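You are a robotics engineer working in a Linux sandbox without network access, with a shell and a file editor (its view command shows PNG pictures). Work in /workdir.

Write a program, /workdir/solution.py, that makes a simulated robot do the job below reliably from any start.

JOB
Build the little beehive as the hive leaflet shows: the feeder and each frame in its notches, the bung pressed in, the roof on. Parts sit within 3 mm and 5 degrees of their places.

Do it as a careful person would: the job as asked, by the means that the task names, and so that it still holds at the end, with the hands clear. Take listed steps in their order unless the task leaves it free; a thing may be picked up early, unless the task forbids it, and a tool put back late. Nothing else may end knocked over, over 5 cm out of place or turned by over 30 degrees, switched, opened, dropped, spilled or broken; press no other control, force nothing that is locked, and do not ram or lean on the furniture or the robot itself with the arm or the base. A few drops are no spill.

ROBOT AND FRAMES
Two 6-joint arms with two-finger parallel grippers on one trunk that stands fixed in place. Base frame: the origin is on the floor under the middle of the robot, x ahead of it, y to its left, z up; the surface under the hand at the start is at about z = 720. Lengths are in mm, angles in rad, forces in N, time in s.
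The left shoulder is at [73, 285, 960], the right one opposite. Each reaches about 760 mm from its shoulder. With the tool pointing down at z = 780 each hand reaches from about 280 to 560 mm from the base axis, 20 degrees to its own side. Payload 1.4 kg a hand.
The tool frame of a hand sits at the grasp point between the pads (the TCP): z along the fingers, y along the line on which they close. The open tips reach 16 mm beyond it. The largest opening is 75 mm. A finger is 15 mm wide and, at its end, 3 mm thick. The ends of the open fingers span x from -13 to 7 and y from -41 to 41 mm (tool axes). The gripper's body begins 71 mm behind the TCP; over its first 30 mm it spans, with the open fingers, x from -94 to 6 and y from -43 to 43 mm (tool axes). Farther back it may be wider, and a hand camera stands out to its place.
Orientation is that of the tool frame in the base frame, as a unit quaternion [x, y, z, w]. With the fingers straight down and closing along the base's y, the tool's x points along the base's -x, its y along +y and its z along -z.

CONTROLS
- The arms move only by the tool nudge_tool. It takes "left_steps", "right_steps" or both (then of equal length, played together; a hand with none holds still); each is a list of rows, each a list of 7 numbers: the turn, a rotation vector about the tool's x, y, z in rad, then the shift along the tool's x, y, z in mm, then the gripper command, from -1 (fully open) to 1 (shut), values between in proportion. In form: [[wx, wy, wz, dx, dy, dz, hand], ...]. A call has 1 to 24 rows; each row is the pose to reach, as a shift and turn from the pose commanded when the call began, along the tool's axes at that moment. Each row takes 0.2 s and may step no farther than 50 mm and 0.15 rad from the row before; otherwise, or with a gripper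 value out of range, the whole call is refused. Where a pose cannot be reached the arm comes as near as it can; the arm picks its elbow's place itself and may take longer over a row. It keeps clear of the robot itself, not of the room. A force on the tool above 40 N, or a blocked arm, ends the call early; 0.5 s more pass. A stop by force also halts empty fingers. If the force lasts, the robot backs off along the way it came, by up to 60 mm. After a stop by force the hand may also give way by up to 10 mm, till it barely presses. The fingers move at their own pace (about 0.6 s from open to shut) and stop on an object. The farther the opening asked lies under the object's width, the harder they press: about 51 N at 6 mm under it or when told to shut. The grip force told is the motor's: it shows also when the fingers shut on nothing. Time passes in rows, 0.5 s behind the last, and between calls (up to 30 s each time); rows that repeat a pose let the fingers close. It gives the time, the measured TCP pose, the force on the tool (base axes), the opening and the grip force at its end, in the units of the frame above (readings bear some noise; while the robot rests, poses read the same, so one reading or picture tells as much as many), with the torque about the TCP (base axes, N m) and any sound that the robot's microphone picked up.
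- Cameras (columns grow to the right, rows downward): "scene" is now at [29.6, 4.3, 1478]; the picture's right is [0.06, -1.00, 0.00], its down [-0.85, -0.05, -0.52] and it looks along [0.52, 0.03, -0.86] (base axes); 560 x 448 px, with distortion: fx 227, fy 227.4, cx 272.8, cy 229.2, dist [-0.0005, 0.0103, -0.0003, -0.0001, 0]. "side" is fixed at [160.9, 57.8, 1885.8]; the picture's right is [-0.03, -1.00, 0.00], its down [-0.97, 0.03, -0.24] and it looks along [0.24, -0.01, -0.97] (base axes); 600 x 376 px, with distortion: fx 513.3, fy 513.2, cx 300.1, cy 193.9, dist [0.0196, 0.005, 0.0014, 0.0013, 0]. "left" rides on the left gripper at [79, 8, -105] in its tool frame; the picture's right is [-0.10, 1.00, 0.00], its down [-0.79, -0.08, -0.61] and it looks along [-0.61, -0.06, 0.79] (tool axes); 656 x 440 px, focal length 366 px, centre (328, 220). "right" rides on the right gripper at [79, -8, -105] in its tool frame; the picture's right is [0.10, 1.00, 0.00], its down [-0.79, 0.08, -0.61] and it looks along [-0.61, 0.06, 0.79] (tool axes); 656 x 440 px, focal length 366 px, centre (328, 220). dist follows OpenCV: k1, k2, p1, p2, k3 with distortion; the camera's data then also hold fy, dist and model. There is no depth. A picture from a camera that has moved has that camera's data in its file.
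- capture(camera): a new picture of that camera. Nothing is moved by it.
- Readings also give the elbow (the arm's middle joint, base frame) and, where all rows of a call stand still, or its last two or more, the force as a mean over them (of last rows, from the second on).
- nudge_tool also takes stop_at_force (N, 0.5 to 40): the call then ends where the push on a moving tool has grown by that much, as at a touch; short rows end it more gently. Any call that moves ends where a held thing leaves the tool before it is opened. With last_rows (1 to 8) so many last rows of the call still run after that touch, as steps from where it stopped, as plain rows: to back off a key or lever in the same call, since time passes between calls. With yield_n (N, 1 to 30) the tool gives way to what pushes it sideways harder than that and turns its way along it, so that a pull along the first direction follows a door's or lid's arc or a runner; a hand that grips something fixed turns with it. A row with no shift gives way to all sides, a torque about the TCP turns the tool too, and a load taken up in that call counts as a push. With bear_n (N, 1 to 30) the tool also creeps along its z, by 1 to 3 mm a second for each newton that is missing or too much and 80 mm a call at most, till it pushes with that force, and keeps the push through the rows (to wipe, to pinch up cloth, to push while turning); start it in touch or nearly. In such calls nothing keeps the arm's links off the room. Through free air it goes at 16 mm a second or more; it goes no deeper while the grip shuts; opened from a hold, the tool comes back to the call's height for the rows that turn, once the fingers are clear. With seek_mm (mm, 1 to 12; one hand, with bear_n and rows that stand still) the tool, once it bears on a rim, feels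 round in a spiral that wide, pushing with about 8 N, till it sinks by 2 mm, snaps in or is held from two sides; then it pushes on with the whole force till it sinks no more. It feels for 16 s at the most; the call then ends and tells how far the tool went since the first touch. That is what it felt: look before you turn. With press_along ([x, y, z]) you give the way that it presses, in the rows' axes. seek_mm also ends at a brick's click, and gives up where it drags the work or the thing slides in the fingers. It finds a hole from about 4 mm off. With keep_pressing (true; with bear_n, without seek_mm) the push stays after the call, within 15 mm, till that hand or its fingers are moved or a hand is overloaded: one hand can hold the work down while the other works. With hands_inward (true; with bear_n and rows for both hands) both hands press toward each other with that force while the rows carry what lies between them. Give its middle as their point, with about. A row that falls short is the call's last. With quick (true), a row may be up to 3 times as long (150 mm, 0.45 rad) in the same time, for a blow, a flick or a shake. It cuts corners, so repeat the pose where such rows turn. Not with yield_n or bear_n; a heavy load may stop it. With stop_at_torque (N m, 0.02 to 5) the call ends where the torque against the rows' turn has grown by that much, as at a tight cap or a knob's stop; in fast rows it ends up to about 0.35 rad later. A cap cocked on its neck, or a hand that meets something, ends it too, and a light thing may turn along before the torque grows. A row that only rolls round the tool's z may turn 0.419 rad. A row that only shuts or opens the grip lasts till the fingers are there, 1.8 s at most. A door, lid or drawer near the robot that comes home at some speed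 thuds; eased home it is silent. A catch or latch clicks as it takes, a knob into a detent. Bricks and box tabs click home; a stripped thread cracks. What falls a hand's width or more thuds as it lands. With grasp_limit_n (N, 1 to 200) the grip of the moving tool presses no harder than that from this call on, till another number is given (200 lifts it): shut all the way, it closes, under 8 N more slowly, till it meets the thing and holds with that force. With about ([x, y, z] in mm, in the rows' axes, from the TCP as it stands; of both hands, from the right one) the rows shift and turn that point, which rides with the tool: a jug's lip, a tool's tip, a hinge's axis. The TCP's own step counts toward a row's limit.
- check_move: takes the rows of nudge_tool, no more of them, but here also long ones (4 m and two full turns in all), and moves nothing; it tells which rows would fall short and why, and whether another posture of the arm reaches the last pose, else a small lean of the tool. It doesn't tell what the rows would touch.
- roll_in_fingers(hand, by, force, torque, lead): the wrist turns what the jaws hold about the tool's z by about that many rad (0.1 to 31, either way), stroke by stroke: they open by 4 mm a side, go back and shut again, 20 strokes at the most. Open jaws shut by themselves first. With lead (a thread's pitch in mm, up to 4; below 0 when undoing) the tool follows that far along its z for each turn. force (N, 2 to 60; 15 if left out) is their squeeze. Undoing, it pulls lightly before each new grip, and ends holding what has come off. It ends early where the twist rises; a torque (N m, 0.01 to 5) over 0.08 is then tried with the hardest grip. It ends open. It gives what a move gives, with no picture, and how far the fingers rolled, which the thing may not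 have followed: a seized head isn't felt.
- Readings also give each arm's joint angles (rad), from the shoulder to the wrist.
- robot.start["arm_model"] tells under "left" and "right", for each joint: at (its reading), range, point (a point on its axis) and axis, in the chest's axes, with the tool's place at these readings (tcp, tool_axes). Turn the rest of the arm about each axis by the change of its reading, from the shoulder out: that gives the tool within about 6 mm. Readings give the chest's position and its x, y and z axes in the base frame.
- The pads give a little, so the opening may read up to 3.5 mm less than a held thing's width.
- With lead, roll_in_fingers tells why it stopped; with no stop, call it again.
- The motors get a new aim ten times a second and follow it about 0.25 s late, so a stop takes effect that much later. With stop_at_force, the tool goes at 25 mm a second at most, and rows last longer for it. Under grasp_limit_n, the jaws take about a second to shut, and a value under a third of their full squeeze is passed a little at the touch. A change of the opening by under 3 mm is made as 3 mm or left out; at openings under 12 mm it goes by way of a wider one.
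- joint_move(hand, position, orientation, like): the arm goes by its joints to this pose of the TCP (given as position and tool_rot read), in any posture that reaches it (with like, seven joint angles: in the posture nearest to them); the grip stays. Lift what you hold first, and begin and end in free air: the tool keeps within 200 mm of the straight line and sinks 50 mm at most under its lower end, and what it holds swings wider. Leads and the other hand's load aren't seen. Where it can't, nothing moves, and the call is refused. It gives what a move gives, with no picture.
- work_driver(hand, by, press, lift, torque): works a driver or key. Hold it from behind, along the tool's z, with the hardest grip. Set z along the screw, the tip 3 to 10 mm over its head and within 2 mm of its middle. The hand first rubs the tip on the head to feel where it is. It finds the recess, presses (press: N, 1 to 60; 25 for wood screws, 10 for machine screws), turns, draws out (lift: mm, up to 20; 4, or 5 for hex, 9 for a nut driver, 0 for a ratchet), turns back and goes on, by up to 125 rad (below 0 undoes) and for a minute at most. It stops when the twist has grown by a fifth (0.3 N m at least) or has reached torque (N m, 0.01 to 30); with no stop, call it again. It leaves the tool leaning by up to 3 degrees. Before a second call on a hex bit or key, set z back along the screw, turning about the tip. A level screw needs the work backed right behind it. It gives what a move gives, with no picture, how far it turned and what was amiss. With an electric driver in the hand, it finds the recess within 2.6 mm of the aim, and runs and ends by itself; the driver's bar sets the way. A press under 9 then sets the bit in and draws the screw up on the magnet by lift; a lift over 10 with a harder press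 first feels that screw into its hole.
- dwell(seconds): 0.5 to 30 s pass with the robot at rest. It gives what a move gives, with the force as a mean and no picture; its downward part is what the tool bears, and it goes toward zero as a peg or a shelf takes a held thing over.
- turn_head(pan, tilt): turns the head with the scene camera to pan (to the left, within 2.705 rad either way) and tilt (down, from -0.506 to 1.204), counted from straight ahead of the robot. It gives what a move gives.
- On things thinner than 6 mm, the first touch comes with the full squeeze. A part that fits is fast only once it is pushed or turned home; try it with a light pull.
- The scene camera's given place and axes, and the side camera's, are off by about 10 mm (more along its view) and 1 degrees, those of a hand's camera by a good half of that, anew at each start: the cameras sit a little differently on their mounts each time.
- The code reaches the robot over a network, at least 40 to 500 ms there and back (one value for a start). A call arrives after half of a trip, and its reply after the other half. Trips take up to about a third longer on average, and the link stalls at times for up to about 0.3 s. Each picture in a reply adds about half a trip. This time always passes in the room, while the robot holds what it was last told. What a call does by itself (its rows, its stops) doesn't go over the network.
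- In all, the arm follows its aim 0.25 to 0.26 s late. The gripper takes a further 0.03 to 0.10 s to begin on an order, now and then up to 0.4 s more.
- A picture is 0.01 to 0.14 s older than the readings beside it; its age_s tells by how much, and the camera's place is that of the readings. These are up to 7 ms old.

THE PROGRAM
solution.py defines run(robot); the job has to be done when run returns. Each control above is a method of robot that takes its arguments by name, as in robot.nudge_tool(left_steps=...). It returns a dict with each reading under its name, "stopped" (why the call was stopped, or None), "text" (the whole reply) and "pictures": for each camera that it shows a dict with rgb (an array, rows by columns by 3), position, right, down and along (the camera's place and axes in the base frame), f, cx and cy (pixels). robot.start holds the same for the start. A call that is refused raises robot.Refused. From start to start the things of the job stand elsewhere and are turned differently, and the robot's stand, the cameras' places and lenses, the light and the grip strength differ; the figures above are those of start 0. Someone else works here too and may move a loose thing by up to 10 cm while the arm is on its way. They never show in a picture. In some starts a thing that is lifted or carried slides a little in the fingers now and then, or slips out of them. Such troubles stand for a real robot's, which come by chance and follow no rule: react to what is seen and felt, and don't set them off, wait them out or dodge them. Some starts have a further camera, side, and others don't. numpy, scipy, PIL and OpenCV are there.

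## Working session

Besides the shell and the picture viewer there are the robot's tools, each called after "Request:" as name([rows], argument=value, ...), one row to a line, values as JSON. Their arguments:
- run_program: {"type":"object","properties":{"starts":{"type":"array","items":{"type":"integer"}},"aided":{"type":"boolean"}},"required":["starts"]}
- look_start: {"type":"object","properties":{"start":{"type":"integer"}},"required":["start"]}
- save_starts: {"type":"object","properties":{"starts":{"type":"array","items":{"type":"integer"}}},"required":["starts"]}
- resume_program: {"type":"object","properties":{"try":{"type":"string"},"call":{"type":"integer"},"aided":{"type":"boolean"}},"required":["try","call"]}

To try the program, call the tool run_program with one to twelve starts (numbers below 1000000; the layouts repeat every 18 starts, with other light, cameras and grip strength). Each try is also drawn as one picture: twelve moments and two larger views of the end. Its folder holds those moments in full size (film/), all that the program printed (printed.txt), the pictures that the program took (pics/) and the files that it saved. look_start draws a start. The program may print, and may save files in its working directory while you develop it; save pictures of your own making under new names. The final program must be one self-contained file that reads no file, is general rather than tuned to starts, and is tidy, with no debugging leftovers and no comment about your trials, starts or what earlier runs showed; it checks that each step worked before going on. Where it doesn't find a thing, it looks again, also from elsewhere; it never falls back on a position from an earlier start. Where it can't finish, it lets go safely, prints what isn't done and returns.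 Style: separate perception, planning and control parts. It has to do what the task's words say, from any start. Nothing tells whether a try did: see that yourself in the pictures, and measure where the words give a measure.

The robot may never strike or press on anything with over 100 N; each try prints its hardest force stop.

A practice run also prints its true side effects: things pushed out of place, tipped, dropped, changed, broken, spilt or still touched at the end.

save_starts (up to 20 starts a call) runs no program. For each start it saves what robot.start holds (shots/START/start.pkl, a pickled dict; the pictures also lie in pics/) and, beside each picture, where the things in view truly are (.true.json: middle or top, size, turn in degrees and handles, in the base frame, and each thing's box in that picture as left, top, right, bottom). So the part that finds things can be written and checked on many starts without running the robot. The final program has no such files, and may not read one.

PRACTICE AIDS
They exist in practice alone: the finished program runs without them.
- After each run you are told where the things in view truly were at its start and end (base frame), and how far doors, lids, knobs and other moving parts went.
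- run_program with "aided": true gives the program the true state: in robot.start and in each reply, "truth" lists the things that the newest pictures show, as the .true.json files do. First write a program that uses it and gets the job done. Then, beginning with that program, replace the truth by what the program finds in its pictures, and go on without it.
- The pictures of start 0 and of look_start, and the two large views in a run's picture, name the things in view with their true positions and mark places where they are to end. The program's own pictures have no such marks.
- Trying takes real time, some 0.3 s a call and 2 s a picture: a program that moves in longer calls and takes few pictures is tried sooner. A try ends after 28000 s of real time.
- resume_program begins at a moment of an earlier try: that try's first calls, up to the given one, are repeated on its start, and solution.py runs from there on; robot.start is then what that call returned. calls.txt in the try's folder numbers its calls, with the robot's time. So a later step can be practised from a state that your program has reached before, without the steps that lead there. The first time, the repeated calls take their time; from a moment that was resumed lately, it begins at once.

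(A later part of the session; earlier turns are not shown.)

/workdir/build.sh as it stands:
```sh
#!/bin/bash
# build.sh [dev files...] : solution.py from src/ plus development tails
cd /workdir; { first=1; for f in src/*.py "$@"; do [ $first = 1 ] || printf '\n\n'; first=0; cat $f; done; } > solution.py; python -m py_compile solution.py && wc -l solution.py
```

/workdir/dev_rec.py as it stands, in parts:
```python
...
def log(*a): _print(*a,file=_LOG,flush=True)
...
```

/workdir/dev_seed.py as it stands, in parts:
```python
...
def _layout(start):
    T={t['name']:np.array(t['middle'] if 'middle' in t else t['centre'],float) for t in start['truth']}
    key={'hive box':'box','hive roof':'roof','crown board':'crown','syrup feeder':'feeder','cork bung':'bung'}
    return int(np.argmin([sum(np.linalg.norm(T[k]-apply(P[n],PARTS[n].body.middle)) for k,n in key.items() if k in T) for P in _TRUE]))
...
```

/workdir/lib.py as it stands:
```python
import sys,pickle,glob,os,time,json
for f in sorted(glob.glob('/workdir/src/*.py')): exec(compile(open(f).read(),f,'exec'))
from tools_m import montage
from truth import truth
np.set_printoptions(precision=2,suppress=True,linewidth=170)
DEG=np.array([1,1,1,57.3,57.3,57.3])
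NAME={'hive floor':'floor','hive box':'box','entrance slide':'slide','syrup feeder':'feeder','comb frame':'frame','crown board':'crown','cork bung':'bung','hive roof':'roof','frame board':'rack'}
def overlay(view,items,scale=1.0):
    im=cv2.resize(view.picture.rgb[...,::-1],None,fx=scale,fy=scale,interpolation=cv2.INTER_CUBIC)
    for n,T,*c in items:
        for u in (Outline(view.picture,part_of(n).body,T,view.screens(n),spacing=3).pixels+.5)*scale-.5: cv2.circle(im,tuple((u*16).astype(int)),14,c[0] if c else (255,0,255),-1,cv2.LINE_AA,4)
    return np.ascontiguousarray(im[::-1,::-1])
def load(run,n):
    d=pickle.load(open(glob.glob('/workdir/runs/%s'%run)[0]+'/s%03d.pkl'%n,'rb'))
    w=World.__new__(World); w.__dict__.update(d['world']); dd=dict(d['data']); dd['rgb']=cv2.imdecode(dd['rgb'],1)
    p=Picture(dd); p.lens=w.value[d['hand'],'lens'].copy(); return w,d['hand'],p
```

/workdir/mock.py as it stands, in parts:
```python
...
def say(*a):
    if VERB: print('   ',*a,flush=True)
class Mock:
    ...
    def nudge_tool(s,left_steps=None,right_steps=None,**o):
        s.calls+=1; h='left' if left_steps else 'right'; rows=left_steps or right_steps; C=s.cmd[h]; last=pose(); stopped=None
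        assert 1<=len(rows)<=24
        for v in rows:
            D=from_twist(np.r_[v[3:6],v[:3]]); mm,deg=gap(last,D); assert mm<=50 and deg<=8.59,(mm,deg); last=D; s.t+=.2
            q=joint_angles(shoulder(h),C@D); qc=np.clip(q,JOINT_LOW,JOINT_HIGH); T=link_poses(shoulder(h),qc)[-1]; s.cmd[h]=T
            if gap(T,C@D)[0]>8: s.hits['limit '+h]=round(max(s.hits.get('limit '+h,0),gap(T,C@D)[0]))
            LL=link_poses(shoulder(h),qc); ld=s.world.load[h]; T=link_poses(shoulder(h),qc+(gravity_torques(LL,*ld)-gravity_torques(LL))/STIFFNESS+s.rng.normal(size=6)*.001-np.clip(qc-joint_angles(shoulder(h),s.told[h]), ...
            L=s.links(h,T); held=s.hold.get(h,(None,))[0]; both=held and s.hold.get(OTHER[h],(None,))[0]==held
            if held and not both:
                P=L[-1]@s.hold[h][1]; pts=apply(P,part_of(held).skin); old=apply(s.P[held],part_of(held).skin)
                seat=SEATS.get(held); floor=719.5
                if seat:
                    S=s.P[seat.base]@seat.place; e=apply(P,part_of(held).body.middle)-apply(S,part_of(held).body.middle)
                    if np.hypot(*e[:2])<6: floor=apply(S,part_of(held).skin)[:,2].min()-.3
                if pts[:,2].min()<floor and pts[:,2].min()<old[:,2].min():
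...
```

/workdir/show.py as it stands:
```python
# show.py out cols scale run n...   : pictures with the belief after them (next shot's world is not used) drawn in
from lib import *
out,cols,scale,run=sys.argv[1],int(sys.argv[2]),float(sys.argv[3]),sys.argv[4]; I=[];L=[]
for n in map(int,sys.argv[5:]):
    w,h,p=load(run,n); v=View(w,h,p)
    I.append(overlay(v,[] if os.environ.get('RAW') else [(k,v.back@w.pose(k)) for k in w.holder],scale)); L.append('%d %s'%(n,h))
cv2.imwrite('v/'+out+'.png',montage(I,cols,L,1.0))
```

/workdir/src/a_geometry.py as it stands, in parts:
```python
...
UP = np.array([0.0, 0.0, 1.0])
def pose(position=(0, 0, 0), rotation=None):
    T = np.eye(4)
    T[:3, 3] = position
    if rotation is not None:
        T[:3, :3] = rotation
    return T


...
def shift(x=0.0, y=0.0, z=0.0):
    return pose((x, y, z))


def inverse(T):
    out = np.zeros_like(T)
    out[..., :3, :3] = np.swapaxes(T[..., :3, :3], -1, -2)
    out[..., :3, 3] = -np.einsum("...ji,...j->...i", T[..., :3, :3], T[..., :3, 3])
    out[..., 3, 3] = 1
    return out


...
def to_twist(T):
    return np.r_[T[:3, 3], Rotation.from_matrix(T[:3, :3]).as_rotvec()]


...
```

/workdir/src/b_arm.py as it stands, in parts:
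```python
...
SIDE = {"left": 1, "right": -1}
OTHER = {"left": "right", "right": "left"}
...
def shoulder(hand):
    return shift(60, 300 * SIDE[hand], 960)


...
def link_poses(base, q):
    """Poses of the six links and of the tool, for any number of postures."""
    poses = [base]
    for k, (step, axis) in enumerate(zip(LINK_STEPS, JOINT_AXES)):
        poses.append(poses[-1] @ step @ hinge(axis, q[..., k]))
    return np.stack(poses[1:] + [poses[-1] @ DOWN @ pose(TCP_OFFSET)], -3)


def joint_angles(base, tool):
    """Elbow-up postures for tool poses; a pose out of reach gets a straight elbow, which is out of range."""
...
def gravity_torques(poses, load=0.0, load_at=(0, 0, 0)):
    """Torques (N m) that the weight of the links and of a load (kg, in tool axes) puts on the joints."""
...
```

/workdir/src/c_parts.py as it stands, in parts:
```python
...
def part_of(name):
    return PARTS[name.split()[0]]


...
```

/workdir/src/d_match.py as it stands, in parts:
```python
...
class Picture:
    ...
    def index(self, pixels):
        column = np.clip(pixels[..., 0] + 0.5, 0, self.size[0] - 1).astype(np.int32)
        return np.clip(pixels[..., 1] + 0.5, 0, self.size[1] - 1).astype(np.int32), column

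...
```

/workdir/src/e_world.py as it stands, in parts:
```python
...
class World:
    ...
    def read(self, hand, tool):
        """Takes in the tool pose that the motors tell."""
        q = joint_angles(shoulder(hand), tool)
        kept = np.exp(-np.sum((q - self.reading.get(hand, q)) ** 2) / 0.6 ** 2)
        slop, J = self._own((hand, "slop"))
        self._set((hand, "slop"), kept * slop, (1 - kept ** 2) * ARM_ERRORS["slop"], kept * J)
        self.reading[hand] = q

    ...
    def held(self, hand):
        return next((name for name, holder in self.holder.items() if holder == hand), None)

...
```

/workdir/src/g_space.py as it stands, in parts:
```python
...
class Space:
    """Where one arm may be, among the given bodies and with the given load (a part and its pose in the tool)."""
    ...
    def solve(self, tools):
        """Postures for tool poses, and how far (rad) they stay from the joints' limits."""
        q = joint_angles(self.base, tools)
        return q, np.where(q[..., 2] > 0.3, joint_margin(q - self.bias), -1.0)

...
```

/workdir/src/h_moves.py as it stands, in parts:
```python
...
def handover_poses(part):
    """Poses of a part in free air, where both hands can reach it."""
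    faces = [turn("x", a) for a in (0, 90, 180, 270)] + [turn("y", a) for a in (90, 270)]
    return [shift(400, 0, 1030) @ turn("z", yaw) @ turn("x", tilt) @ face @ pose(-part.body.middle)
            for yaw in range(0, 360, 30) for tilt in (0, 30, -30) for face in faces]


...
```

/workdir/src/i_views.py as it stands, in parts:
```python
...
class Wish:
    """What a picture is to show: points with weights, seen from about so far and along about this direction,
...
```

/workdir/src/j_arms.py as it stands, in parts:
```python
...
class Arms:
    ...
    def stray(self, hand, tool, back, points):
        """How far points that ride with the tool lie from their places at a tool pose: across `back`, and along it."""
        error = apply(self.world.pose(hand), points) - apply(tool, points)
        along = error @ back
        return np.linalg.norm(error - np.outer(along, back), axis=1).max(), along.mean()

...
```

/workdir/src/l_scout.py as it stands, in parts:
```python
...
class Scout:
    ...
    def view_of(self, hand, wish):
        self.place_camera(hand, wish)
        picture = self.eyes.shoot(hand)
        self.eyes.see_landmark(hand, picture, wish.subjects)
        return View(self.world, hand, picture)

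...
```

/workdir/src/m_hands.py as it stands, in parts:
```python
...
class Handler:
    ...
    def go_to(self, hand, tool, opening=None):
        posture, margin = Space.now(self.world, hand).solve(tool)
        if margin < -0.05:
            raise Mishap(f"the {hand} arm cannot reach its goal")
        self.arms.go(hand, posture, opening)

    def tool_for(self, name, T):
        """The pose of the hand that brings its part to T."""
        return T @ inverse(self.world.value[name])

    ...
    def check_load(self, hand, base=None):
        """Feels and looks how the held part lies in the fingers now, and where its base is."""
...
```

```bash
cd /workdir && export OMP_NUM_THREADS=1 OPENBLAS_NUM_THREADS=1; cat > v/pre.py <<'EOF'
def _w(c,n,post):
    f=getattr(c,n)
    def g(self,*a,**k):
        r=f(self,*a,**k); post(self,r,*a,**k); return r
    setattr(c,n,g)
_w(Arms,'line_up',lambda s,r,h,T,b,P,*a,**k: say('  line_up',np.array(s.stray(h,T,b,P)),'call',s.robot.calls))
_w(Arms,'bear',lambda s,r,h,kg: say('  bear',kg,s.world.pose(h)[:3,3],'call',s.robot.calls))
_w(Arms,'fingers',lambda s,r,h,w: say('  fingers',h,w,s.world.width[h],'call',s.robot.calls))
_w(Handler,'feel_way_in',lambda s,r,h,T,P: say('  feel',r,np.array(s.arms.stray(h,T[-1],UP,P)),'call',s.arms.robot.calls))
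_mis=misfit
def misfit(w,n):
    r=_mis(w,n); say('  misfit',n,np.array(r)); return r
EOF
V=1 PRE=v/pre.py timeout 500 python mock.py 7 box 2>&1 | head -50
```

```text
    PLAN box l(w13 t12) 0.0s
      line_up [ 0.5 -0.1] call 26
      line_up [ 0.7 -0.2] call 29
      fingers left 0 13.600000000000193 call 30
    PLAN box l(w13 t12) 0.0s
      line_up [ 4.  -4.8] call 41
      line_up [ 1.4 -2.2] call 48
      feel True [2.2 1.5] call 49
      bear -0.15 [414.    6.7 831. ] call 50
      misfit box [ 7.  10.1]
      line_up [7.  7.2] call 59
      feel True [1.7 1.7] call 60
      bear -0.15 [411.8  11.4 826.4] call 61
      misfit box [5.  4.2]
      line_up [2.8 0.6] call 70
      feel True [3.4 1.8] call 71
      bear -0.15 [414.9   8.5 829.6] call 72
      misfit box [7.4 7.9]
      line_up [0.5 2.3] call 79
      feel True [2.6 1.4] call 80
      bear -0.15 [414.4   6.9 828.1] call 81
      misfit box [7.4 6.7]
      line_up [0.9 3.4] call 90
      feel True [1.8 1.3] call 91
      bear -0.15 [414.5   7.5 828.5] call 92
      misfit box [7.4 7. ]
      line_up [1.3 1.5] call 97
      feel True [2.4 1.3] call 98
      bear -0.15 [414.2   6.  828.6] call 99
      misfit box [7.7 7.5]
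      line_up [6.1 4.3] call 108
      feel True [3.2 1.8] call 109
      bear -0.15 [413.8  10.1 827.8] call 110
      misfit box [6.4 5.8]
      line_up [1.7 2.4] call 119
      feel True [2.1 1.3] call 120
      bear -0.15 [415.    7.1 829.4] call 121
      misfit box [7.8 8.7]
the box did not go into its place
      fingers left 0 13.600000000000193 call 126
    PLAN box l(w13 t12) 0.0s
      line_up [ 4.2 -5.2] call 135
      line_up [ 1.5 -0.6] call 142
      feel True [2.  1.2] call 143
      bear -0.15 [415.4   7.  831. ] call 144
      misfit box [ 8.2 10.9]
      line_up [1.2 4. ] call 153
      feel True [2.1 1.3] call 154
      bear -0.15 [414.7   7.6 828.3] call 155
      misfit box [7.3 6.9]
```

```bash
cd /workdir && export OMP_NUM_THREADS=1 OPENBLAS_NUM_THREADS=1; cp v/pre.py v/pre2.py; cat >> v/pre2.py <<'EOF'
_w(Arms,'line',lambda s,r,h,T,*a,**k: say('     line',to_twist(inverse(T)@s.world.pose(h))*[1,1,1,57,57,57],to_twist(inverse(s.aim[h])@s.robot.cmd[h])*[1,1,1,57,57,57],np.degrees(joint_angles(shoulder(h),s.robot.cmd[h])),k))
EOF
V=1 PRE=v/pre2.py timeout 500 python mock.py 7 box 2>&1 | head -40
```

```text
    PLAN box l(w13 t12) 0.0s
         line [-0.  -0.5  0.1  0.  -0.  -0. ] [ 0.2 -0.   0.1 -0.   0.1  0. ] [ 11.1  -2.3 136.1  50.2 -11.1 -98.3] {}
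      line_up [ 0.5 -0.1] call 26
         line [ 0.2 -0.6  0.5  0.1  0.1 -0. ] [ 0.2 -0.   0.1 -0.   0.1  0. ] [ 10.2  -0.2 138.5  45.5 -11.2 -97.4] {'step': 7.0, 'touching': True}
         line [ 0.9  0.6 -0.1 -0.1  0.1 -0.1] [ 0.2 -0.   0.1 -0.   0.1  0. ] [  9.4   2.1 140.6  41.  -11.3 -96.5] {'step': 7.0, 'touching': True}
         line [ 0.3 -0.6  0.2  0.   0.  -0.1] [ 0.2 -0.   0.1 -0.   0.1  0. ] [  8.5   4.7 142.5  36.3 -11.3 -95.6] {'step': 7.0, 'touching': True}
      line_up [ 0.7 -0.2] call 29
      fingers left 0 13.600000000000193 call 30
         line [-0.6 -0.2 -0.2 -0.  -0.2 -0.1] [0.5 0.  0.2 0.  0.2 0.1] [  8.6   0.3 139.5  41.3 -11.1 -95.9] {'step': 14.0, 'weight': 0.35}
    PLAN box l(w13 t12) 0.0s
         line [-3.1  0.7 -2.9 -0.5 -0.6  0.1] [-1.4  2.9 -1.3 -0.7 -0.3  0.2] [-41.1  40.8  71.3  56.   -7.6 -46.5] {}
         line [ 3.1 -1.4  4.2  0.6  0.6 -0.2] [-4.6  4.5 -5.7 -1.3 -1.   0.4] [-41.   41.6  71.5  56.7  -7.4 -46.7] {}
         line [-1.9  1.8 -4.6 -0.6 -0.6 -0.1] [-2.3  2.2 -0.9 -0.6 -0.3  0.5] [-41.2  40.4  71.2  56.1  -7.6 -46.7] {}
         line [ 1.9 -2.2  4.   0.6  0.6  0.2] [-4.3  4.7 -5.1 -1.3 -1.   0.3] [-41.4  41.7  71.3  56.8  -7.4 -46.9] {}
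      line_up [ 4.  -4.8] call 41
         line [-2.1  0.8  0.7 -0.1 -0.3 -0. ] [-3.5  4.5 -5.3 -1.2 -0.8  0.3] [-41.1  42.2  73.5  52.9  -7.7 -46.4] {'step': 14.0, 'weight': 0.35}
         line [-0.4 -0.2 -3.8 -0.2 -0.1  0. ] [-3.2  4.5 -3.3 -1.  -0.7  0.3] [-41.1  41.7  73.6  53.5  -7.3 -46.6] {}
         line [-0.8  0.9  1.1  0.1 -0.2 -0. ] [-2.7  4.  -3.9 -1.  -0.6  0.3] [-41.1  42.4  73.3  53.   -7.6 -46.6] {}
         line [ 1.  -0.1 -2.4 -0.1  0.1 -0.1] [-3.2  3.9 -2.7 -1.  -0.7  0.4] [-41.2  41.7  73.7  53.4  -7.2 -46.5] {}
         line [-0.4  0.7  2.2  0.1 -0.2 -0.2] [-3.   3.6 -3.8 -1.  -0.5  0.5] [-41.3  42.5  73.3  53.   -7.7 -46.7] {}
      line_up [ 1.4 -2.2] call 48
         line [ 0.5  1.3 -1.4 -0.2  0.2  0.2] [-3.   3.9 -3.8 -1.  -0.5  0.5] [-41.3  43.3  75.2  50.6  -7.2 -46.8] {'step': 6.0, 'touching': True}
      feel True [2.2 1.5] call 49
         line [-4.   4.7 -4.7 -1.2 -0.6  0.7] [-3.   4.  -3.8 -1.  -0.5  0.5] [-41.2  44.9  76.   52.4  -8.7 -46.6] {'step': 12.0, 'touching': True, 'weight': -0.15}
      bear -0.15 [414.    6.7 831. ] call 50
      misfit box [ 7.  10.1]
         line [-2.   1.5 -3.1 -0.5 -0.5 -0. ] [-1.7  2.6 -2.2 -0.8 -0.2  0.5] [-41.2  41.7  73.4  53.5  -7.6 -46.5] {'step': 14.0, 'weight': 0.35}
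         line [ 3.3 -1.5  2.5  0.4  0.8 -0. ] [-3.5  3.6 -3.5 -1.  -0.7  0.5] [-41.2  42.5  73.7  53.6  -7.3 -46.8] {}
         line [-2.   1.  -2.8 -0.2 -0.6 -0.1] [-2.4  2.8 -2.  -0.8 -0.3  0.6] [-41.2  41.7  73.5  52.9  -7.8 -46.6] {}
         line [ 3.2 -1.5  3.4  0.5  0.7  0.1] [-5.7  4.6 -5.7 -1.3 -1.1  0.4] [-41.4  42.5  73.7  53.5  -7.1 -46.9] {}
         line [-5.2  2.7 -5.6 -0.8 -1.2  0.3] [ 0.2  1.1  0.1 -0.4  0.2  0.1] [-41.2  41.4  73.4  52.7  -7.9 -46.3] {}
      line_up [7.  7.2] call 59
         line [ 0.2  0.7 -1.5 -0.3  0.3 -0. ] [ 0.3  1.4  0.1 -0.5  0.2  0.1] [-41.2  43.8  75.5  50.8  -7.1 -46.4] {'step': 6.0, 'touching': True}
      feel True [1.7 1.7] call 60
         line [ 1.6  3.2 -1.  -0.7  0.2 -0.1] [ 0.4  1.5  0.1 -0.5  0.2  0.1] [-41.3  45.3  76.3  52.7  -8.4 -46. ] {'step': 12.0, 'touching': True, 'weight': -0.15}
      bear -0.15 [411.8  11.4 826.4] call 61
      misfit box [5.  4.2]
         line [ 1.  -2.9 -0.1  0.5  0.4 -0.3] [-0.4  2.7  0.1 -0.7  0.   0.2] [-41.3  42.2  73.6  53.8  -7.5 -46.4] {'step': 14.0, 'weight': 0.35}
         line [ 1.1 -0.   2.4 -0.1  0.5  0.1] [-1.   2.8 -1.1 -0.7 -0.2  0.2] [-41.1  42.5  73.6  53.1  -7.2 -46.8] {}
         line [ 0.4 -1.8 -0.1  0.3  0.1 -0.2] [-1.2  3.6 -1.1 -0.8 -0.3  0.3] [-41.   42.   73.6  53.4  -7.7 -46.5] {}
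```

```bash
cd /workdir && export OMP_NUM_THREADS=1 OPENBLAS_NUM_THREADS=1; python - <<'EOF'
p='/workdir/mock.py'; s=open(p).read()
a=s.index("            LL=link_poses(shoulder(h),qc)"); b=s.index("\n",a)
s=s[:a]+'''            qe=qc; ld=s.world.load[h]
            for _ in range(4 if ld else 0): LL=link_poses(shoulder(h),qe); qe=qc+(gravity_torques(LL,*ld)-gravity_torques(LL))/STIFFNESS
            T=link_poses(shoulder(h),qe+s.rng.normal(size=6)*.0007-np.clip(qe-joint_angles(shoulder(h),s.told[h]),-FRICTION,FRICTION))[-1]'''+s[b:]
open(p,'w').write(s)
EOF
(timeout 500 python mock.py 0,3 > v/m0.txt 2>&1 &  timeout 500 python mock.py 7,13 > v/m1.txt 2>&1; wait); cat v/m0.txt v/m1.txt
```

```text
== 0 sim 891 cpu 34 calls 862 bad {'bung': 571, 'roof': 364} hits {'r>crown': -19.6, 'bung>box': -6.8, 'r>box': -9.3, 'r>feeder': -5.1, 'bung>feeder': -4.7, 'r>frame 5': -2.2} 
    {'slide': 'r~(w66 t52) l(w18 t75)'} 
    ['the bung did not go into its place', 'Not done: bung']
== 3 sim 875 cpu 40 calls 845 bad {'bung': 460, 'roof': 419} hits {'r>crown': -13.3, 'bung>box': -6.6, 'r>box': -4.0, 'r>arm': -4.6, 'bung>feeder': -3.4} 
    {'slide': 'r~(w66 t90) l(w18 t30)'} 
    ['the bung did not go into its place', 'Not done: bung']
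== 7 sim 811 cpu 33 calls 832 bad {'bung': 633, 'roof': 527} hits {'bung>feeder': -5.0, 'r>crown': -17.4, 'bung>box': -6.8, 'r>box': -6.8} 
    {'slide': 'r~(w66 t52) l(w18 t60)'} 
    ['the bung did not go into its place', 'Not done: bung']
== 13 sim 146 cpu 11 calls 104 bad {'feeder': 360, 'frame 1': 291, 'frame 2': 291, 'frame 3': 290, 'frame 4': 290, 'frame 5': 290, 'crown': 565, 'bung': 121, 'roof': 421} hits {} 
    {'slide': 'r~(w66 t90) l(w18 t30)', 'feeder': None} 
    ['the feeder is out of reach', 'Not done: feeder']
```

```bash
cd /workdir && export OMP_NUM_THREADS=1 OPENBLAS_NUM_THREADS=1; cat > dev_peek.py <<'EOF'
# ---- development only: shows the underside of a part to the other camera
_install=Handler.install
def _peek(s,hand,grasp,stop):
    w=s.world; name=w.held(hand)
    if name not in _CFG['PEEK'].get(_layout(_R[0].start),()): return _install(s,hand,grasp,stop)
    P=[shift(0,30*SIDE[hand],20)@T for T in handover_poses(part_of(name)) if T[1,2]*SIDE[hand]>0.8]
    m=Space.now(w,hand).solve(np.array([s.tool_for(name,T) for T in P]))[1]; T=P[m.argmax()]
    s.go_to(hand,s.tool_for(name,T)); s.check_load(hand); old=[]
    for d,k in ((T[:3,2],260),(T[:3,2]+.8*T[:3,0],200),(T[:3,2]-.8*T[:3,0],200),(T[:3,2]+.8*T[:3,1],200),(T[:3,2]-.8*T[:3,1],200)):
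        try:
            v=s.scout.view_of(OTHER[hand],Wish.of(w,name,k if name=='roof' else 130,d)); s.eyes.see(OTHER[hand],v.picture,name)
        except Mishap as m: log(m)
    raise SystemError('peeked')
Handler.install=_peek
EOF
cat > v/config.py <<'EOF'
TODO={0:['box','slide'],11:['box','slide'],3:['box','crown','bung','roof'],7:['box','crown','bung','roof'],9:['box','feeder','frame 1','frame 2'],16:['roof'],1:['bung']}
SURVEY=set()
PEEK={16:['roof'],1:['bung']}
EOF
./build.sh dev_rec.py dev_seed.py dev_peek.py
```

```text
2438 solution.py
```

Request:
run_program(starts=[0,11,3,7,9,16], aided=true)

```text
start 0: the program ran to its end; ended at 212 s after 131 calls; force stops 0; side effects: hive gate is still touched; picture: runs/017_start0/film.png
truly, at the start (base frame, mm): hive box middle [395.0, 395.0, 782.0], turned -93.0 degrees; entrance slide middle [560.0, -445.0, 731.0], turned -170.0 degrees; comb frame middle [431.0, -137.0, 776.0], turned -92.0 degrees; comb frame middle [430.0, -171.0, 776.0], turned -92.0 degrees; comb frame middle [429.0, -205.0, 776.0], turned -92.0 degrees; comb frame middle [428.0, -239.0, 776.0], turned -92.0 degrees; comb frame middle [427.0, -273.0, 776.0], turned -92.0 degrees; syrup feeder middle [429.0, -413.0, 770.0], turned -54.0 degrees; crown board middle [590.0, -242.0, 743.0], turned -92.0 degrees; hive roof middle [581.0, 384.0, 763.0], turned -93.0 degrees; cork bung middle [319.0, -428.0, 731.0], turned 175.0 degrees; hive floor middle [495.0, 50.0, 739.0], turned -90.0 degrees; frame board middle [509.0, -270.0, 767.0], turned -92.0 degrees; bottled plums jar middle [313.0, -670.0, 1003.0], turned -176.0 degrees; bottled plums jar middle [436.0, -670.0, 1003.0], turned 168.0 degrees
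truly, at the end (base frame, mm): hive box middle [510.0, 50.0, 802.0], turned -91.0 degrees; entrance slide middle [233.0, -301.0, 1106.0], turned -90.0 degrees; comb frame middle [431.0, -137.0, 776.0], turned -92.0 degrees; comb frame middle [430.0, -171.0, 776.0], turned -92.0 degrees; comb frame middle [429.0, -205.0, 776.0], turned -92.0 degrees; comb frame middle [428.0, -239.0, 776.0], turned -92.0 degrees; comb frame middle [427.0, -273.0, 776.0], turned -92.0 degrees; syrup feeder middle [429.0, -413.0, 770.0], turned -54.0 degrees; crown board middle [590.0, -242.0, 743.0], turned -92.0 degrees; hive roof middle [581.0, 384.0, 763.0], turned -93.0 degrees; cork bung middle [319.0, -428.0, 731.0], turned 175.0 degrees; bottled plums jar middle [313.0, -670.0, 1003.0], turned -176.0 degrees; bottled ratatouille jar middle [72.0, -671.0, 1003.0], turned -166.0 degrees; bottled plums jar middle [436.0, -670.0, 1003.0], turned 168.0 degrees
the slide is not seen in the other hand
the slide is not seen in the other hand
the slide is not seen in the other hand
the slide is not seen in the other hand
Not done: slide

start 11: the program ran to its end; ended at 122 s after 68 calls; force stops 0; side effects: none; picture: runs/017_start11/film.png
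truly, at the start (base frame, mm): hive box middle [323.0, 353.0, 782.0], turned -78.0 degrees; entrance slide middle [391.0, -477.0, 743.0], turned 102.0 degrees; comb frame middle [358.0, -240.0, 776.0], turned -90.0 degrees; comb frame middle [358.0, -274.0, 776.0], turned -90.0 degrees; comb frame middle [358.0, -308.0, 776.0], turned -90.0 degrees; comb frame middle [358.0, -342.0, 776.0], turned -90.0 degrees; comb frame middle [358.0, -376.0, 776.0], turned -90.0 degrees; syrup feeder middle [283.0, -154.0, 760.0], turned 134.0 degrees; crown board middle [520.0, -340.0, 743.0], turned -90.0 degrees; hive roof middle [579.0, 358.0, 762.0], turned -114.0 degrees; cork bung middle [339.0, -539.0, 733.0], turned 98.0 degrees; hive floor middle [445.0, -50.0, 739.0], turned -90.0 degrees; frame board middle [440.0, -370.0, 767.0], turned -90.0 degrees; hive box board middle [428.0, 282.0, 725.0], turned -90.0 degrees
truly, at the end (base frame, mm): hive box middle [460.0, -50.0, 802.0], turned -90.0 degrees; entrance slide middle [391.0, -477.0, 743.0], turned 102.0 degrees; comb frame middle [358.0, -240.0, 776.0], turned -90.0 degrees; comb frame middle [358.0, -274.0, 776.0], turned -90.0 degrees; comb frame middle [358.0, -308.0, 776.0], turned -90.0 degrees; comb frame middle [358.0, -342.0, 776.0], turned -90.0 degrees; comb frame middle [358.0, -376.0, 776.0], turned -90.0 degrees; syrup feeder middle [283.0, -154.0, 760.0], turned 134.0 degrees; crown board middle [520.0, -340.0, 743.0], turned -90.0 degrees; hive roof middle [579.0, 358.0, 762.0], turned -114.0 degrees; cork bung middle [339.0, -539.0, 733.0], turned 98.0 degrees
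the right fingers met something on their way to the slide
the right fingers met something on their way to the slide
the right fingers met something on their way to the slide
the right fingers met something on their way to the slide
Not done: slide

start 3: the program ran to its end; ended at 240 s after 141 calls; force stops 0; side effects: none; picture: runs/017_start3/film.png
truly, at the start (base frame, mm): hive box middle [305.0, 473.0, 782.0], turned 73.0 degrees; entrance slide middle [419.0, -412.0, 728.0], turned -3.0 degrees; comb frame middle [334.0, -129.0, 776.0], turned -91.0 degrees; comb frame middle [334.0, -163.0, 776.0], turned -91.0 degrees; comb frame middle [333.0, -197.0, 776.0], turned -91.0 degrees; comb frame middle [333.0, -231.0, 776.0], turned -91.0 degrees; comb frame middle [333.0, -265.0, 776.0], turned -91.0 degrees; syrup feeder middle [332.0, -299.0, 776.0], turned -91.0 degrees; crown board middle [495.0, -230.0, 743.0], turned -91.0 degrees; hive roof middle [555.0, 420.0, 760.0], turned 94.0 degrees; cork bung middle [242.0, -464.0, 731.0], turned 63.0 degrees; frame board middle [415.0, -260.0, 767.0], turned -91.0 degrees; hive floor middle [395.0, 50.0, 739.0], turned -90.0 degrees; bottled plums jar middle [336.0, -670.0, 1003.0], turned 168.0 degrees; hive box board middle [388.0, 375.0, 725.0], turned -91.0 degrees; hive leaflet middle [688.0, 33.0, 853.0], turned -91.0 degrees
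truly, at the end (base frame, mm): hive box middle [410.0, 50.0, 802.0], turned -90.0 degrees; entrance slide middle [419.0, -412.0, 728.0], turned -3.0 degrees; comb frame middle [334.0, -129.0, 776.0], turned -91.0 degrees; comb frame middle [334.0, -163.0, 776.0], turned -91.0 degrees; comb frame middle [333.0, -197.0, 776.0], turned -91.0 degrees; comb frame middle [333.0, -231.0, 776.0], turned -91.0 degrees; comb frame middle [333.0, -265.0, 776.0], turned -91.0 degrees; syrup feeder middle [332.0, -299.0, 776.0], turned -91.0 degrees; crown board middle [416.0, 50.0, 868.0], turned -90.0 degrees; hive roof middle [414.0, 50.0, 878.0], turned -90.0 degrees; cork bung middle [416.0, -32.0, 868.0], turned 180.0 degrees; bottled plums jar middle [336.0, -670.0, 1003.0], turned 168.0 degrees; bottled plums jar middle [213.0, -670.0, 1003.0], turned -176.0 degrees

start 7: the program ran to its end; ended at 178 s after 135 calls; force stops 0; side effects: none; picture: runs/017_start7/film.png
truly, at the start (base frame, mm): hive box middle [337.0, 337.0, 782.0], turned -89.0 degrees; entrance slide middle [302.0, -547.0, 725.0], turned 146.0 degrees; comb frame middle [358.0, -190.0, 776.0], turned -90.0 degrees; comb frame middle [358.0, -224.0, 776.0], turned -90.0 degrees; comb frame middle [358.0, -258.0, 776.0], turned -90.0 degrees; comb frame middle [358.0, -292.0, 776.0], turned -90.0 degrees; comb frame middle [358.0, -326.0, 776.0], turned -90.0 degrees; syrup feeder middle [496.0, -513.0, 760.0], turned 120.0 degrees; crown board middle [520.0, -290.0, 743.0], turned -90.0 degrees; hive roof middle [559.0, 428.0, 760.0], turned 123.0 degrees; cork bung middle [262.0, -397.0, 731.0], turned 51.0 degrees; frame board middle [440.0, -320.0, 767.0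], turned -90.0 degrees; hive floor middle [445.0, 0.0, 739.0], turned -90.0 degrees; hive box board middle [434.0, 339.0, 725.0], turned -89.0 degrees; bottled plums jar middle [263.0, -720.0, 1003.0], turned -176.0 degrees; bottled plums jar middle [386.0, -720.0, 1003.0], turned 168.0 degrees
truly, at the end (base frame, mm): hive box middle [460.0, 0.0, 802.0], turned -90.0 degrees; entrance slide middle [302.0, -547.0, 725.0], turned 146.0 degrees; comb frame middle [358.0, -190.0, 776.0], turned -90.0 degrees; comb frame middle [358.0, -224.0, 776.0], turned -90.0 degrees; comb frame middle [358.0, -258.0, 776.0], turned -90.0 degrees; comb frame middle [358.0, -292.0, 776.0], turned -90.0 degrees; comb frame middle [358.0, -326.0, 776.0], turned -90.0 degrees; syrup feeder middle [496.0, -513.0, 760.0], turned 120.0 degrees; crown board middle [464.0, 1.0, 868.0], turned -90.0 degrees; hive roof middle [465.0, 1.0, 878.0], turned 89.0 degrees; cork bung middle [464.0, -81.0, 868.0], turned 77.0 degrees

start 9: the program ran to its end; ended at 190 s after 136 calls; force stops 0; side effects: none; picture: runs/017_start9/film.png
truly, at the start (base frame, mm): hive box middle [359.0, 386.0, 782.0], turned -90.0 degrees; entrance slide middle [292.0, -436.0, 728.0], turned -84.0 degrees; comb frame middle [378.0, -136.0, 776.0], turned -92.0 degrees; comb frame middle [376.0, -170.0, 776.0], turned -92.0 degrees; comb frame middle [375.0, -204.0, 776.0], turned -92.0 degrees; comb frame middle [374.0, -238.0, 776.0], turned -92.0 degrees; comb frame middle [373.0, -272.0, 776.0], turned -92.0 degrees; syrup feeder middle [416.0, -481.0, 760.0], turned -110.0 degrees; crown board middle [536.0, -241.0, 743.0], turned -92.0 degrees; hive roof middle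 [594.0, 437.0, 763.0], turned -40.0 degrees; cork bung middle [260.0, -277.0, 731.0], turned 112.0 degrees; hive floor middle [445.0, 50.0, 739.0], turned -90.0 degrees; frame board middle [455.0, -268.0, 767.0], turned -92.0 degrees; hive box board middle [456.0, 386.0, 725.0], turned -90.0 degrees; hive leaflet middle [740.0, 50.0, 853.0], turned -90.0 degrees
truly, at the end (base frame, mm): hive box middle [460.0, 50.0, 802.0], turned -90.0 degrees; entrance slide middle [292.0, -437.0, 728.0], turned -85.0 degrees; comb frame middle [464.0, 134.0, 812.0], turned -90.0 degrees; comb frame middle [465.0, 100.0, 812.0], turned -90.0 degrees; comb frame middle [375.0, -204.0, 776.0], turned -92.0 degrees; comb frame middle [374.0, -238.0, 776.0], turned -92.0 degrees; comb frame middle [373.0, -272.0, 776.0], turned -92.0 degrees; syrup feeder middle [463.0, -35.0, 812.0], turned -90.0 degrees; crown board middle [536.0, -241.0, 743.0], turned -92.0 degrees; hive roof middle [594.0, 437.0, 763.0], turned -40.0 degrees; cork bung middle [260.0, -277.0, 731.0], turned 112.0 degrees; bottled plums jar middle [263.0, -670.0, 1003.0], turned -176.0 degrees; bottled plums jar middle [386.0, -670.0, 1003.0], turned 168.0 degrees

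start 16: the program ran to its end; ended at 81 s after 35 calls; force stops 0; side effects: hive roof is still touched; picture: runs/017_start16/film.png
truly, at the start (base frame, mm): hive box middle [343.0, 382.0, 782.0], turned -94.0 degrees; entrance slide middle [334.0, -441.0, 728.0], turned -65.0 degrees; comb frame middle [375.0, -129.0, 776.0], turned -93.0 degrees; comb frame middle [373.0, -163.0, 776.0], turned -93.0 degrees; comb frame middle [371.0, -197.0, 776.0], turned -93.0 degrees; comb frame middle [369.0, -231.0, 776.0], turned -93.0 degrees; comb frame middle [368.0, -265.0, 776.0], turned -93.0 degrees; syrup feeder middle [257.0, -227.0, 760.0], turned 7.0 degrees; crown board middle [531.0, -238.0, 743.0], turned -93.0 degrees; hive roof middle [530.0, 370.0, 763.0], turned -94.0 degrees; cork bung middle [380.0, -315.0, 741.0], turned 38.0 degrees; frame board middle [450.0, -263.0, 767.0], turned -93.0 degrees; hive floor middle [445.0, 50.0, 739.0], turned -90.0 degrees
truly, at the end (base frame, mm): hive box middle [344.0, 382.0, 782.0], turned -94.0 degrees; entrance slide middle [334.0, -441.0, 728.0], turned -65.0 degrees; comb frame middle [375.0, -129.0, 776.0], turned -93.0 degrees; comb frame middle [373.0, -163.0, 776.0], turned -93.0 degrees; comb frame middle [371.0, -197.0, 776.0], turned -93.0 degrees; comb frame middle [369.0, -231.0, 776.0], turned -93.0 degrees; comb frame middle [368.0, -265.0, 776.0], turned -93.0 degrees; syrup feeder middle [257.0, -227.0, 760.0], turned 7.0 degrees; crown board middle [531.0, -238.0, 743.0], turned -93.0 degrees; hive roof middle [392.0, 29.0, 1049.0], turned -150.0 degrees; cork bung middle [380.0, -315.0, 741.0], turned 38.0 degrees; hive floor middle [445.0, 50.0, 739.0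], turned -90.0 degrees; frame board middle [450.0, -263.0, 767.0], turned -93.0 degrees; hive leaflet middle [734.0, 68.0, 853.0], turned -90.0 degrees
CRASH
```

```bash
cd /workdir; sed -n '/PLAN crown/,$p' runs/017_start3/log.txt | cut -c1-150 | grep -v "^shot"
```

```text
PLAN crown ['r w13 t20 a0 @[-0.  0. 20.]']
  go left [ 304.9  305.  1237.7] call 40
  go right [ 473.4 -229.9  811.6] call 42
   see crown True 0.71 n370 [-0.8 -4.2 -2.5  0.  -0.5  0.2]
  line_up [ 1.8 -0.2] call 45
  line_up [1.7 0.3] call 46
  fingers right 0 13.5 58.4 [-1.8, 0.4, 0.8]
   see crown True 0.77 n253 [-0.2  0.   1.3  0.1 -0.   0. ]
PLAN crown ['r w13 t20 a0 @[-0.  0. 19.]']
  go right [408.9  49.2 903.5] call 51
  go left [312.  145.8 944.2] call 52
   see box True 0.83 n47 [ 0.7  1.5 -0.   0.1 -0.2 -0.1]
   see crown True 0.72 n308 [ 0.2 -0.   0.   0.  -0.2 -0. ]
   see box True 0.80 n414 [-0.1 -0.9  0.  -0.   0.4  0.1]
   see crown True 0.74 n382 [-0.8 -0.4  1.1 -0.1  0.2 -0.1]
  line_up [1.1 2.1] call 55
   see box None 0.74 n11 [ 0.5 -0.   0.1  0.  -0.  -0. ]
   see crown True 0.70/0.69/0.70 n309 [ 0.1 -0.  -0.1 -0.  -0.   0. ]
   see box True 0.78 n339 [ 0.  -0.1  0.   0.   0.1  0. ]
   see crown True 0.74 n451 [-0.6  0.6 -0.1 -0.2 -0.   0.1]
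  line_up [1.2 0.4] call 62
  feel True [2.5 2.3] [0.9, 2.3, 0.5] call 63
  bear -0.15 [414.4  49.4 882.3] [0.5, 1.3, 1.6] call 64
   see box None 0.70 n18 [ 0.8  0.   0.2  0.  -0.1 -0. ]
   see crown True 0.71 n309 [-0.  -0.1  0.1  0.  -0.   0.1]
   see box True 0.80 n295 [-0.   0.   0.  -0.   0.1  0.1]
   see crown True 0.73 n460 [-0.3  0.6 -0.6 -0.2 -0.1  0.1]
  misfit crown [1.5 1.2] sd [0.3 0.3 0.3 0.1 0.1 0.1] [  1.6   0.3 105.2]
  bear 0.0 [414.9  50.  881.2] [-7.2, -7.7, -2.2] call 67
  fingers right 37 37.5 0.1 [-2.0, -2.0, -0.1]
   see box None 0.77 n10 [-0.5 -0.  -0.3 -0.   0.   0. ]
   see crown True 0.74 n416 [-0.9  1.1  0.5  0.2  0.1  0.2]
   see box True 0.82 n267 [ 0.1 -0.  -0.   0.   0.   0. ]
   see crown True 0.69/0.70 n510 [ 0.1 -0.6 -0.3 -0.2 -0.  -0.2]
  misfit crown [1.5 1. ] sd [0.3 0.3 0.3 0.1 0.1 0.1] [  1.5   0.5 105.1]
PLAN bung ['r w32 t20 a0 @[ 0. -0. 21.]']
  go right [ 234.4 -443.2  798.1] call 73
   see rack False 0.53 n122 [ 0.1 -0.7 -0.4  0.3  0.   0.1]
   see bung True 0.88 n85 [ 1.3  2.5 -3.9  0.8  0.9 -0.4]
  line_up [ 1.9 -0.4] call 75
  line_up [0.8 0.7] call 76
  fingers right 0 29.7 58.1 [-0.9, 0.9, 0.3]
   see bung True 0.82 n80 [ 0.1 -0.1  1.5  0.1  0.3  0. ]
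PLAN bung ['r w32 t19 a0 @[-0.  0. 19.]']
  go right [417.3 -34.2 916.6] call 82
  go left [308.8  25.5 954. ] call 83
   see crown True 0.78 n441 [-0.4  0.3 -0.3  0.   0.2 -0. ]
   see bung True 0.79 n77 [-0.  -0.3 -0.8 -2.7 -1.9  0.2]
   see crown True 0.70/0.71 n286 [ 2.5  0.4  1.3 -0.2 -0.1  0.2]
   see bung True 0.61 n22 [ 0.6 -0.5  0.5  0.  -0.  -0.1]
  line_up [ 1.7 -0.4] call 85
   see crown True 0.77 n463 [-0.2 -0.1  0.7  0.  -0.1 -0.1]
   see bung True 0.77 n80 [ 0.4 -0.5 -0.2 -0.6 -0.4 -0. ]
   see crown True 0.71 n264 [ 0.5  0.1 -0.2 -0.   0.  -0. ]
   see bung True 0.82 n20 [ 0.3 -0.3  0.1  0.  -0.  -0. ]
  line_up [0.3 0.2] call 89
  feel True [1.1 0.6] [0.8, 0.0, 1.7] call 90
  bear -0.15 [417.9 -33.4 883.9] [-5.6, -3.6, -0.4] call 91
   see crown True 0.73 n436 [ 0.7 -1.  -0.1  0.   0.  -0. ]
   see bung True 0.90 n43 [ 0.  -0.  -0.3  0.1 -0.1  0. ]
   see crown True 0.70 n245 [ 0.4 -0.1 -0.2  0.   0.   0. ]
   see bung None 0.65 n10 [ 0.2 -0.2  0.2 -0.  -0.1 -0. ]
  misfit bung [0.6 3. ] sd [0.6 0.5 0.4 0.3 0.3 0.9] [  0.4 -81.7   1.3]
  bear -1.2 [416.9 -31.4 884.2] [1.0, 0.9, 13.3] call 94
  NOTE 95  ['heard: snap'] [-0.5, 0.5, -0.4] [1.4, 0.4, 18.8]
  bear -2.0 [415.3 -31.1 883.4] [1.4, 0.4, 18.8] call 95
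  bear -2.0 [416.6 -32.6 883.3] [0.8, 0.1, 19.3] call 96
  bear -2.7 [413.2 -32.5 877.8] [0.7, -0.6, 25.4] call 97
  bear -2.7 [413.5 -33.  877.5] [-0.3, 0.1, 26.3] call 98
  bear -0.15 [416.5 -31.  883.1] [3.0, 2.0, 3.6] call 99
   see crown True 0.72 n435 [-0.7  0.7 -0.1  0.   0.   0.1]
   see bung True 0.79 n42 [ 0.1 -0.  -0.1  0.5  0.3  0.1]
   see crown True 0.71 n241 [ 0.4 -0.3 -0.   0.  -0.   0. ]
   see bung None 0.56 n10 [ 0.  -0.1 -0.1  0.   0.  -0. ]
  misfit bung [0.7 1.8] sd [0.6 0.5 0.4 0.3 0.3 0.9] [  0.5 -81.2  -0.2]
  bear 0.0 [417.2 -31.9 883.1] [1.5, 1.7, 0.5] call 102
  fingers right 46 45.9 0.0 [-0.6, -1.3, -0.8]
   see crown True 0.83 n459 [ 1.5 -1.9 -0.3  0.  -0.  -0.3]
   see bung True 0.93 n64 [ 1.2  0.5 -0.8  0.1 -0.3  0.1]
   see crown True 0.69/0.68 n286 [-0.1  0.3 -0.3  0.   0.1 -0. ]
   see bung True 0.85 n47 [ 0.1 -0.1 -0.3  0.6 -0.6  0.1]
  misfit bung [0.6 1.7] sd [0.3 0.3 0.2 0.4 0.4 1.3] [  0.8 -82.   -0.3]
PLAN roof ['l w14 t24 a0 @[ 0.  0. 57.]']
  go right [ 269.2 -421.2 1232.7] call 107
  go left [557.8 393.8 843.4] call 109
   see roof True 0.76 n190 [ 3.9 -5.7 -5.   0.9 -3.4 -0.1]
  line_up [ 0.9 -0.2] call 112
  line_up [1.  0.7] call 113
  fingers left 0 15.6 57.9 [-2.6, -1.0, 0.0]
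   see roof True 0.76 n140 [ 0.3 -0.8  0.5  0.1 -0.3 -0.2]
PLAN roof ['l w14 t24 a0 @[ 0.  1. 58.]']
  go left [416.1  52.9 965.7] call 119
  go right [ 261.3  -51.7 1026.9] call 120
   see box None 0.00 n0 [0. 0. 0. 0. 0. 0.]
   see roof True 0.67/0.67/0.67 n141 [-0.2 -0.3  0.2  0.2  0.2  0.1]
   see box True 0.84 n249 [ 0.1 -0.8 -1.5 -0.2  0.2 -0.4]
   see roof True 0.75 n323 [ 0.7  0.3  0.9 -0.1 -0.1  0.2]
  line_up [ 3.  -0.9] call 122
   see box None 0.00 n0 [ 0.  0. -0.  0.  0.  0.]
   see roof True 0.69/0.69/0.69 n141 [ 0.1 -0.4 -0.  -0.   0.1 -0.1]
   see box True 0.83 n265 [-0.  -0.2 -0.1 -0.1  0.  -0.1]
   see roof True 0.75 n339 [-0.5 -0.4  0.  -0.1 -0.  -0.1]
  line_up [1.  0.2] call 126
  feel True [0.5 2.2] [0.5, 0.2, -2.6] call 130
  bear -0.15 [415.6  53.8 908.2] [0.3, 0.4, 0.9] call 131
   see box None 0.00 n0 [-0. -0.  0.  0.  0.  0.]
   see roof True 0.70 n141 [-0.   0.   0.   0.1  0.1 -0. ]
   see box True 0.82 n194 [-0.1 -0.2  0.3 -0.   0.  -0.1]
   see roof True 0.78 n381 [ 0.4  0.7 -0.6  0.2 -0.1  0. ]
  misfit roof [1.1 0.4] sd [0.5 0.4 0.5 0.2 0.2 0.1] [-0.7 -0.6 93. ]
  bear 0.0 [415.5  53.7 907.5] [0.9, -0.5, 0.3] call 134
  fingers left 38 37.8 0.0 [0.4, 0.3, 1.4]
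   see box None 0.00 n0 [0. 0. 0. 0. 0. 0.]
   see roof True 0.76 n191 [ 0.  -0.1  0.6 -0.2  0.1  0.2]
   see box True 0.84 n194 [-0.  -0.1  0.1 -0.   0.  -0. ]
   see roof True 0.79 n428 [-0.6 -0.   0.3 -0.   0.1 -0.1]
  misfit roof [1.  0.5] sd [0.4 0.3 0.4 0.1 0.2 0.1] [-0.8 -0.5 93.1]
  go left [ 194.5  512.2 1235. ] call 140
  go right [ 269.8 -423.5 1235. ] call 141
```

View /workdir/runs/017_start3/film.png

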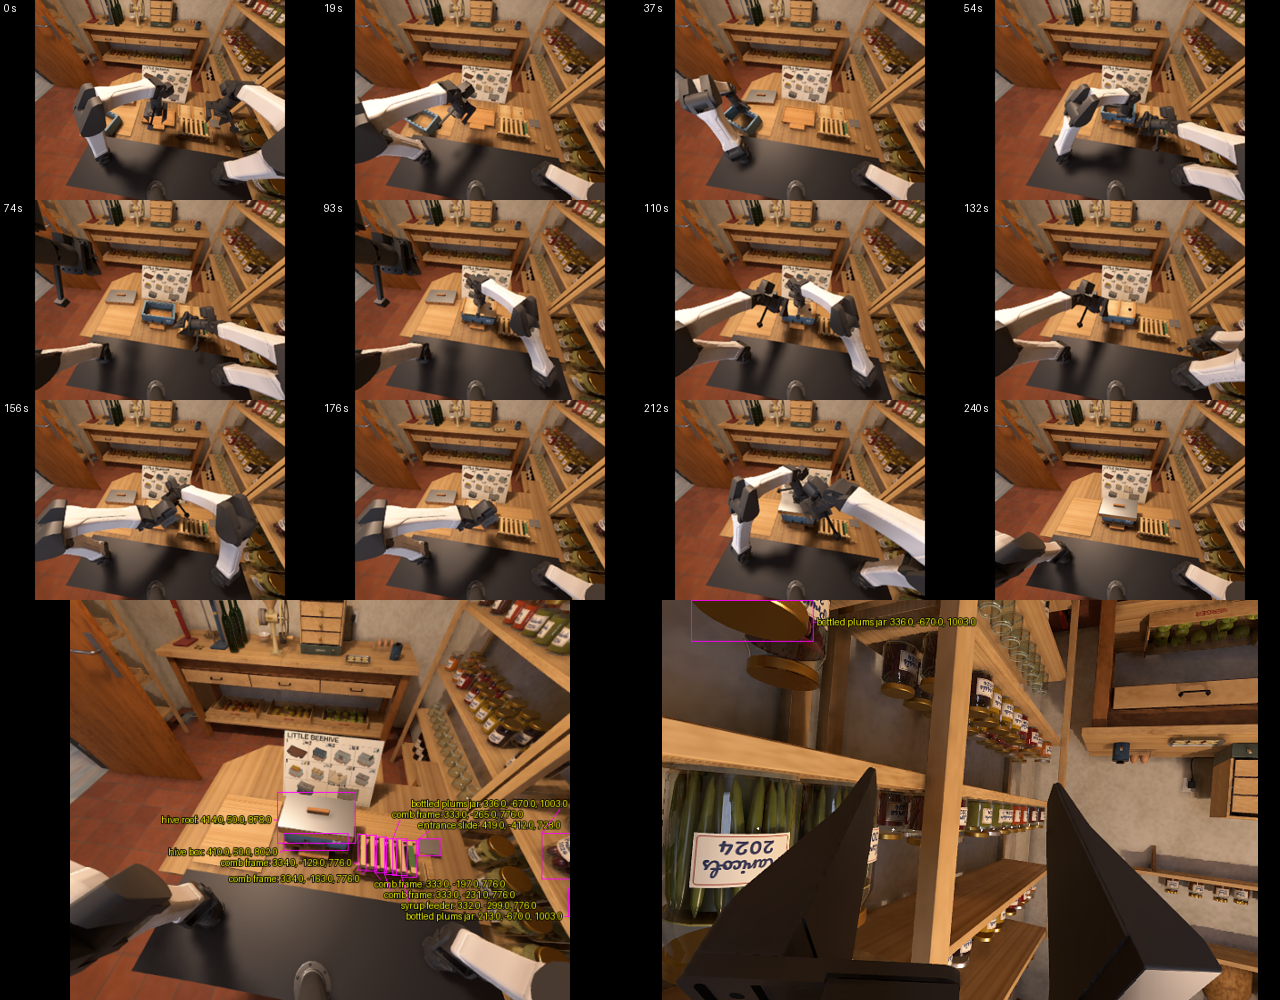

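```bash
cd /workdir && export OMP_NUM_THREADS=1 OPENBLAS_NUM_THREADS=1; tail -32 runs/017_start16/log.txt | cut -c1-140; cat fitdim.py; RAW=1 python show.py a 3 1.0 017_start16 8 9 10 11 12
```

```text
shot 8 right call 25 t 62 real 231 cpu 10 mem 176
   see roof True 0.77 n206 [ 2.5  4.6 -3.5  0.4 -1.9 -0.4]
  go right [ 414.8  -96.5 1059.5] call 26
shot 9 right call 27 t 65 real 244 cpu 11 mem 176
   see roof True 0.74 n161 [ 1.4  1.8 -1.4 -0.  -0.   0. ]
  go right [ 317.1  -88.2 1175. ] call 29
shot 10 right call 30 t 70 real 266 cpu 11 mem 176
   see floor False 0.62 n159 [ 1.9  0.9  3.8  0.2 -0.3 -0.1]
   see roof True 0.72 n398 [-1.5 -5.9 -1.5 -0.4  0.4  0.7]
  go right [ 351.6 -143.7 1039.1] call 32
shot 11 right call 33 t 76 real 294 cpu 12 mem 199
   see box True 0.66 n110 [14.1 -0.3  5.3  0.3 -0.7 -1.1]
   see roof True 0.58 n269 [ 1.   1.3  2.4  0.5 -0.1 -0.2]
  go right [ 410.2  -92.9 1087.8] call 34
shot 12 right call 35 t 80 real 311 cpu 13 mem 208
   see roof True 0.69 n274 [-1.4 -0.5 -0.6  0.  -0.2  0.2]
Traceback (most recent call last):
  File "solution.py", line 2398, in run
    try: _run(_Rec(robot))
         ~~~~^^^^^^^^^^^^^
  File "solution.py", line 2330, in run
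    if not builder.fit(name):
           ~~~~~~~~~~~^^^^^^
  File "solution.py", line 2315, in fit
    if self.advance(name):
       ~~~~~~~~~~~~^^^^^^
  File "solution.py", line 2278, in advance
    watched = handler.install(hand, grasp, end)
  File "solution.py", line 2437, in _peek
    raise SystemError('peeked')
SystemError: peeked

from lib import *
def fitdim(make,p0,steps,shots,name,rounds=3):
    S=[]
    for run,n in shots:
        w,h,p=load(run,n); T,C=w.in_camera(h,name); sc=View(w,h,p).screens(name); p.maps
        m=fit_body(p,make(p0),T,C+doubt_about(make(p0).middle,1.5,1),sc); S.append([p,m.T,doubt_about(make(p0).middle,1.5,1),sc])
    def ev(q,upd=False):
        b=make(q); ms=[polish_fit(p,b,T,T,C,sc) for p,T,C,sc in S]
        if upd:
            for s,m in zip(S,ms): s[1]=m.T
            print(np.array([m.score for m in ms]))
        return np.mean([m.score for m in ms])
    q=dict(p0); best=ev(q,True)
    for r in range(rounds):
        for k,st in steps.items():
            for d in (1,-1):
                moved_=False
                while True:
                    t={**q,k:q[k]+d*st/(1+r)}; e=ev(t)
                    if e>best+2e-4: q,best,moved_=t,e,True
                    else: break
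                if moved_: break
        best=ev(q,True); print(round(best,3),{k:round(v,2) for k,v in q.items()},flush=True)
    return q,S
```

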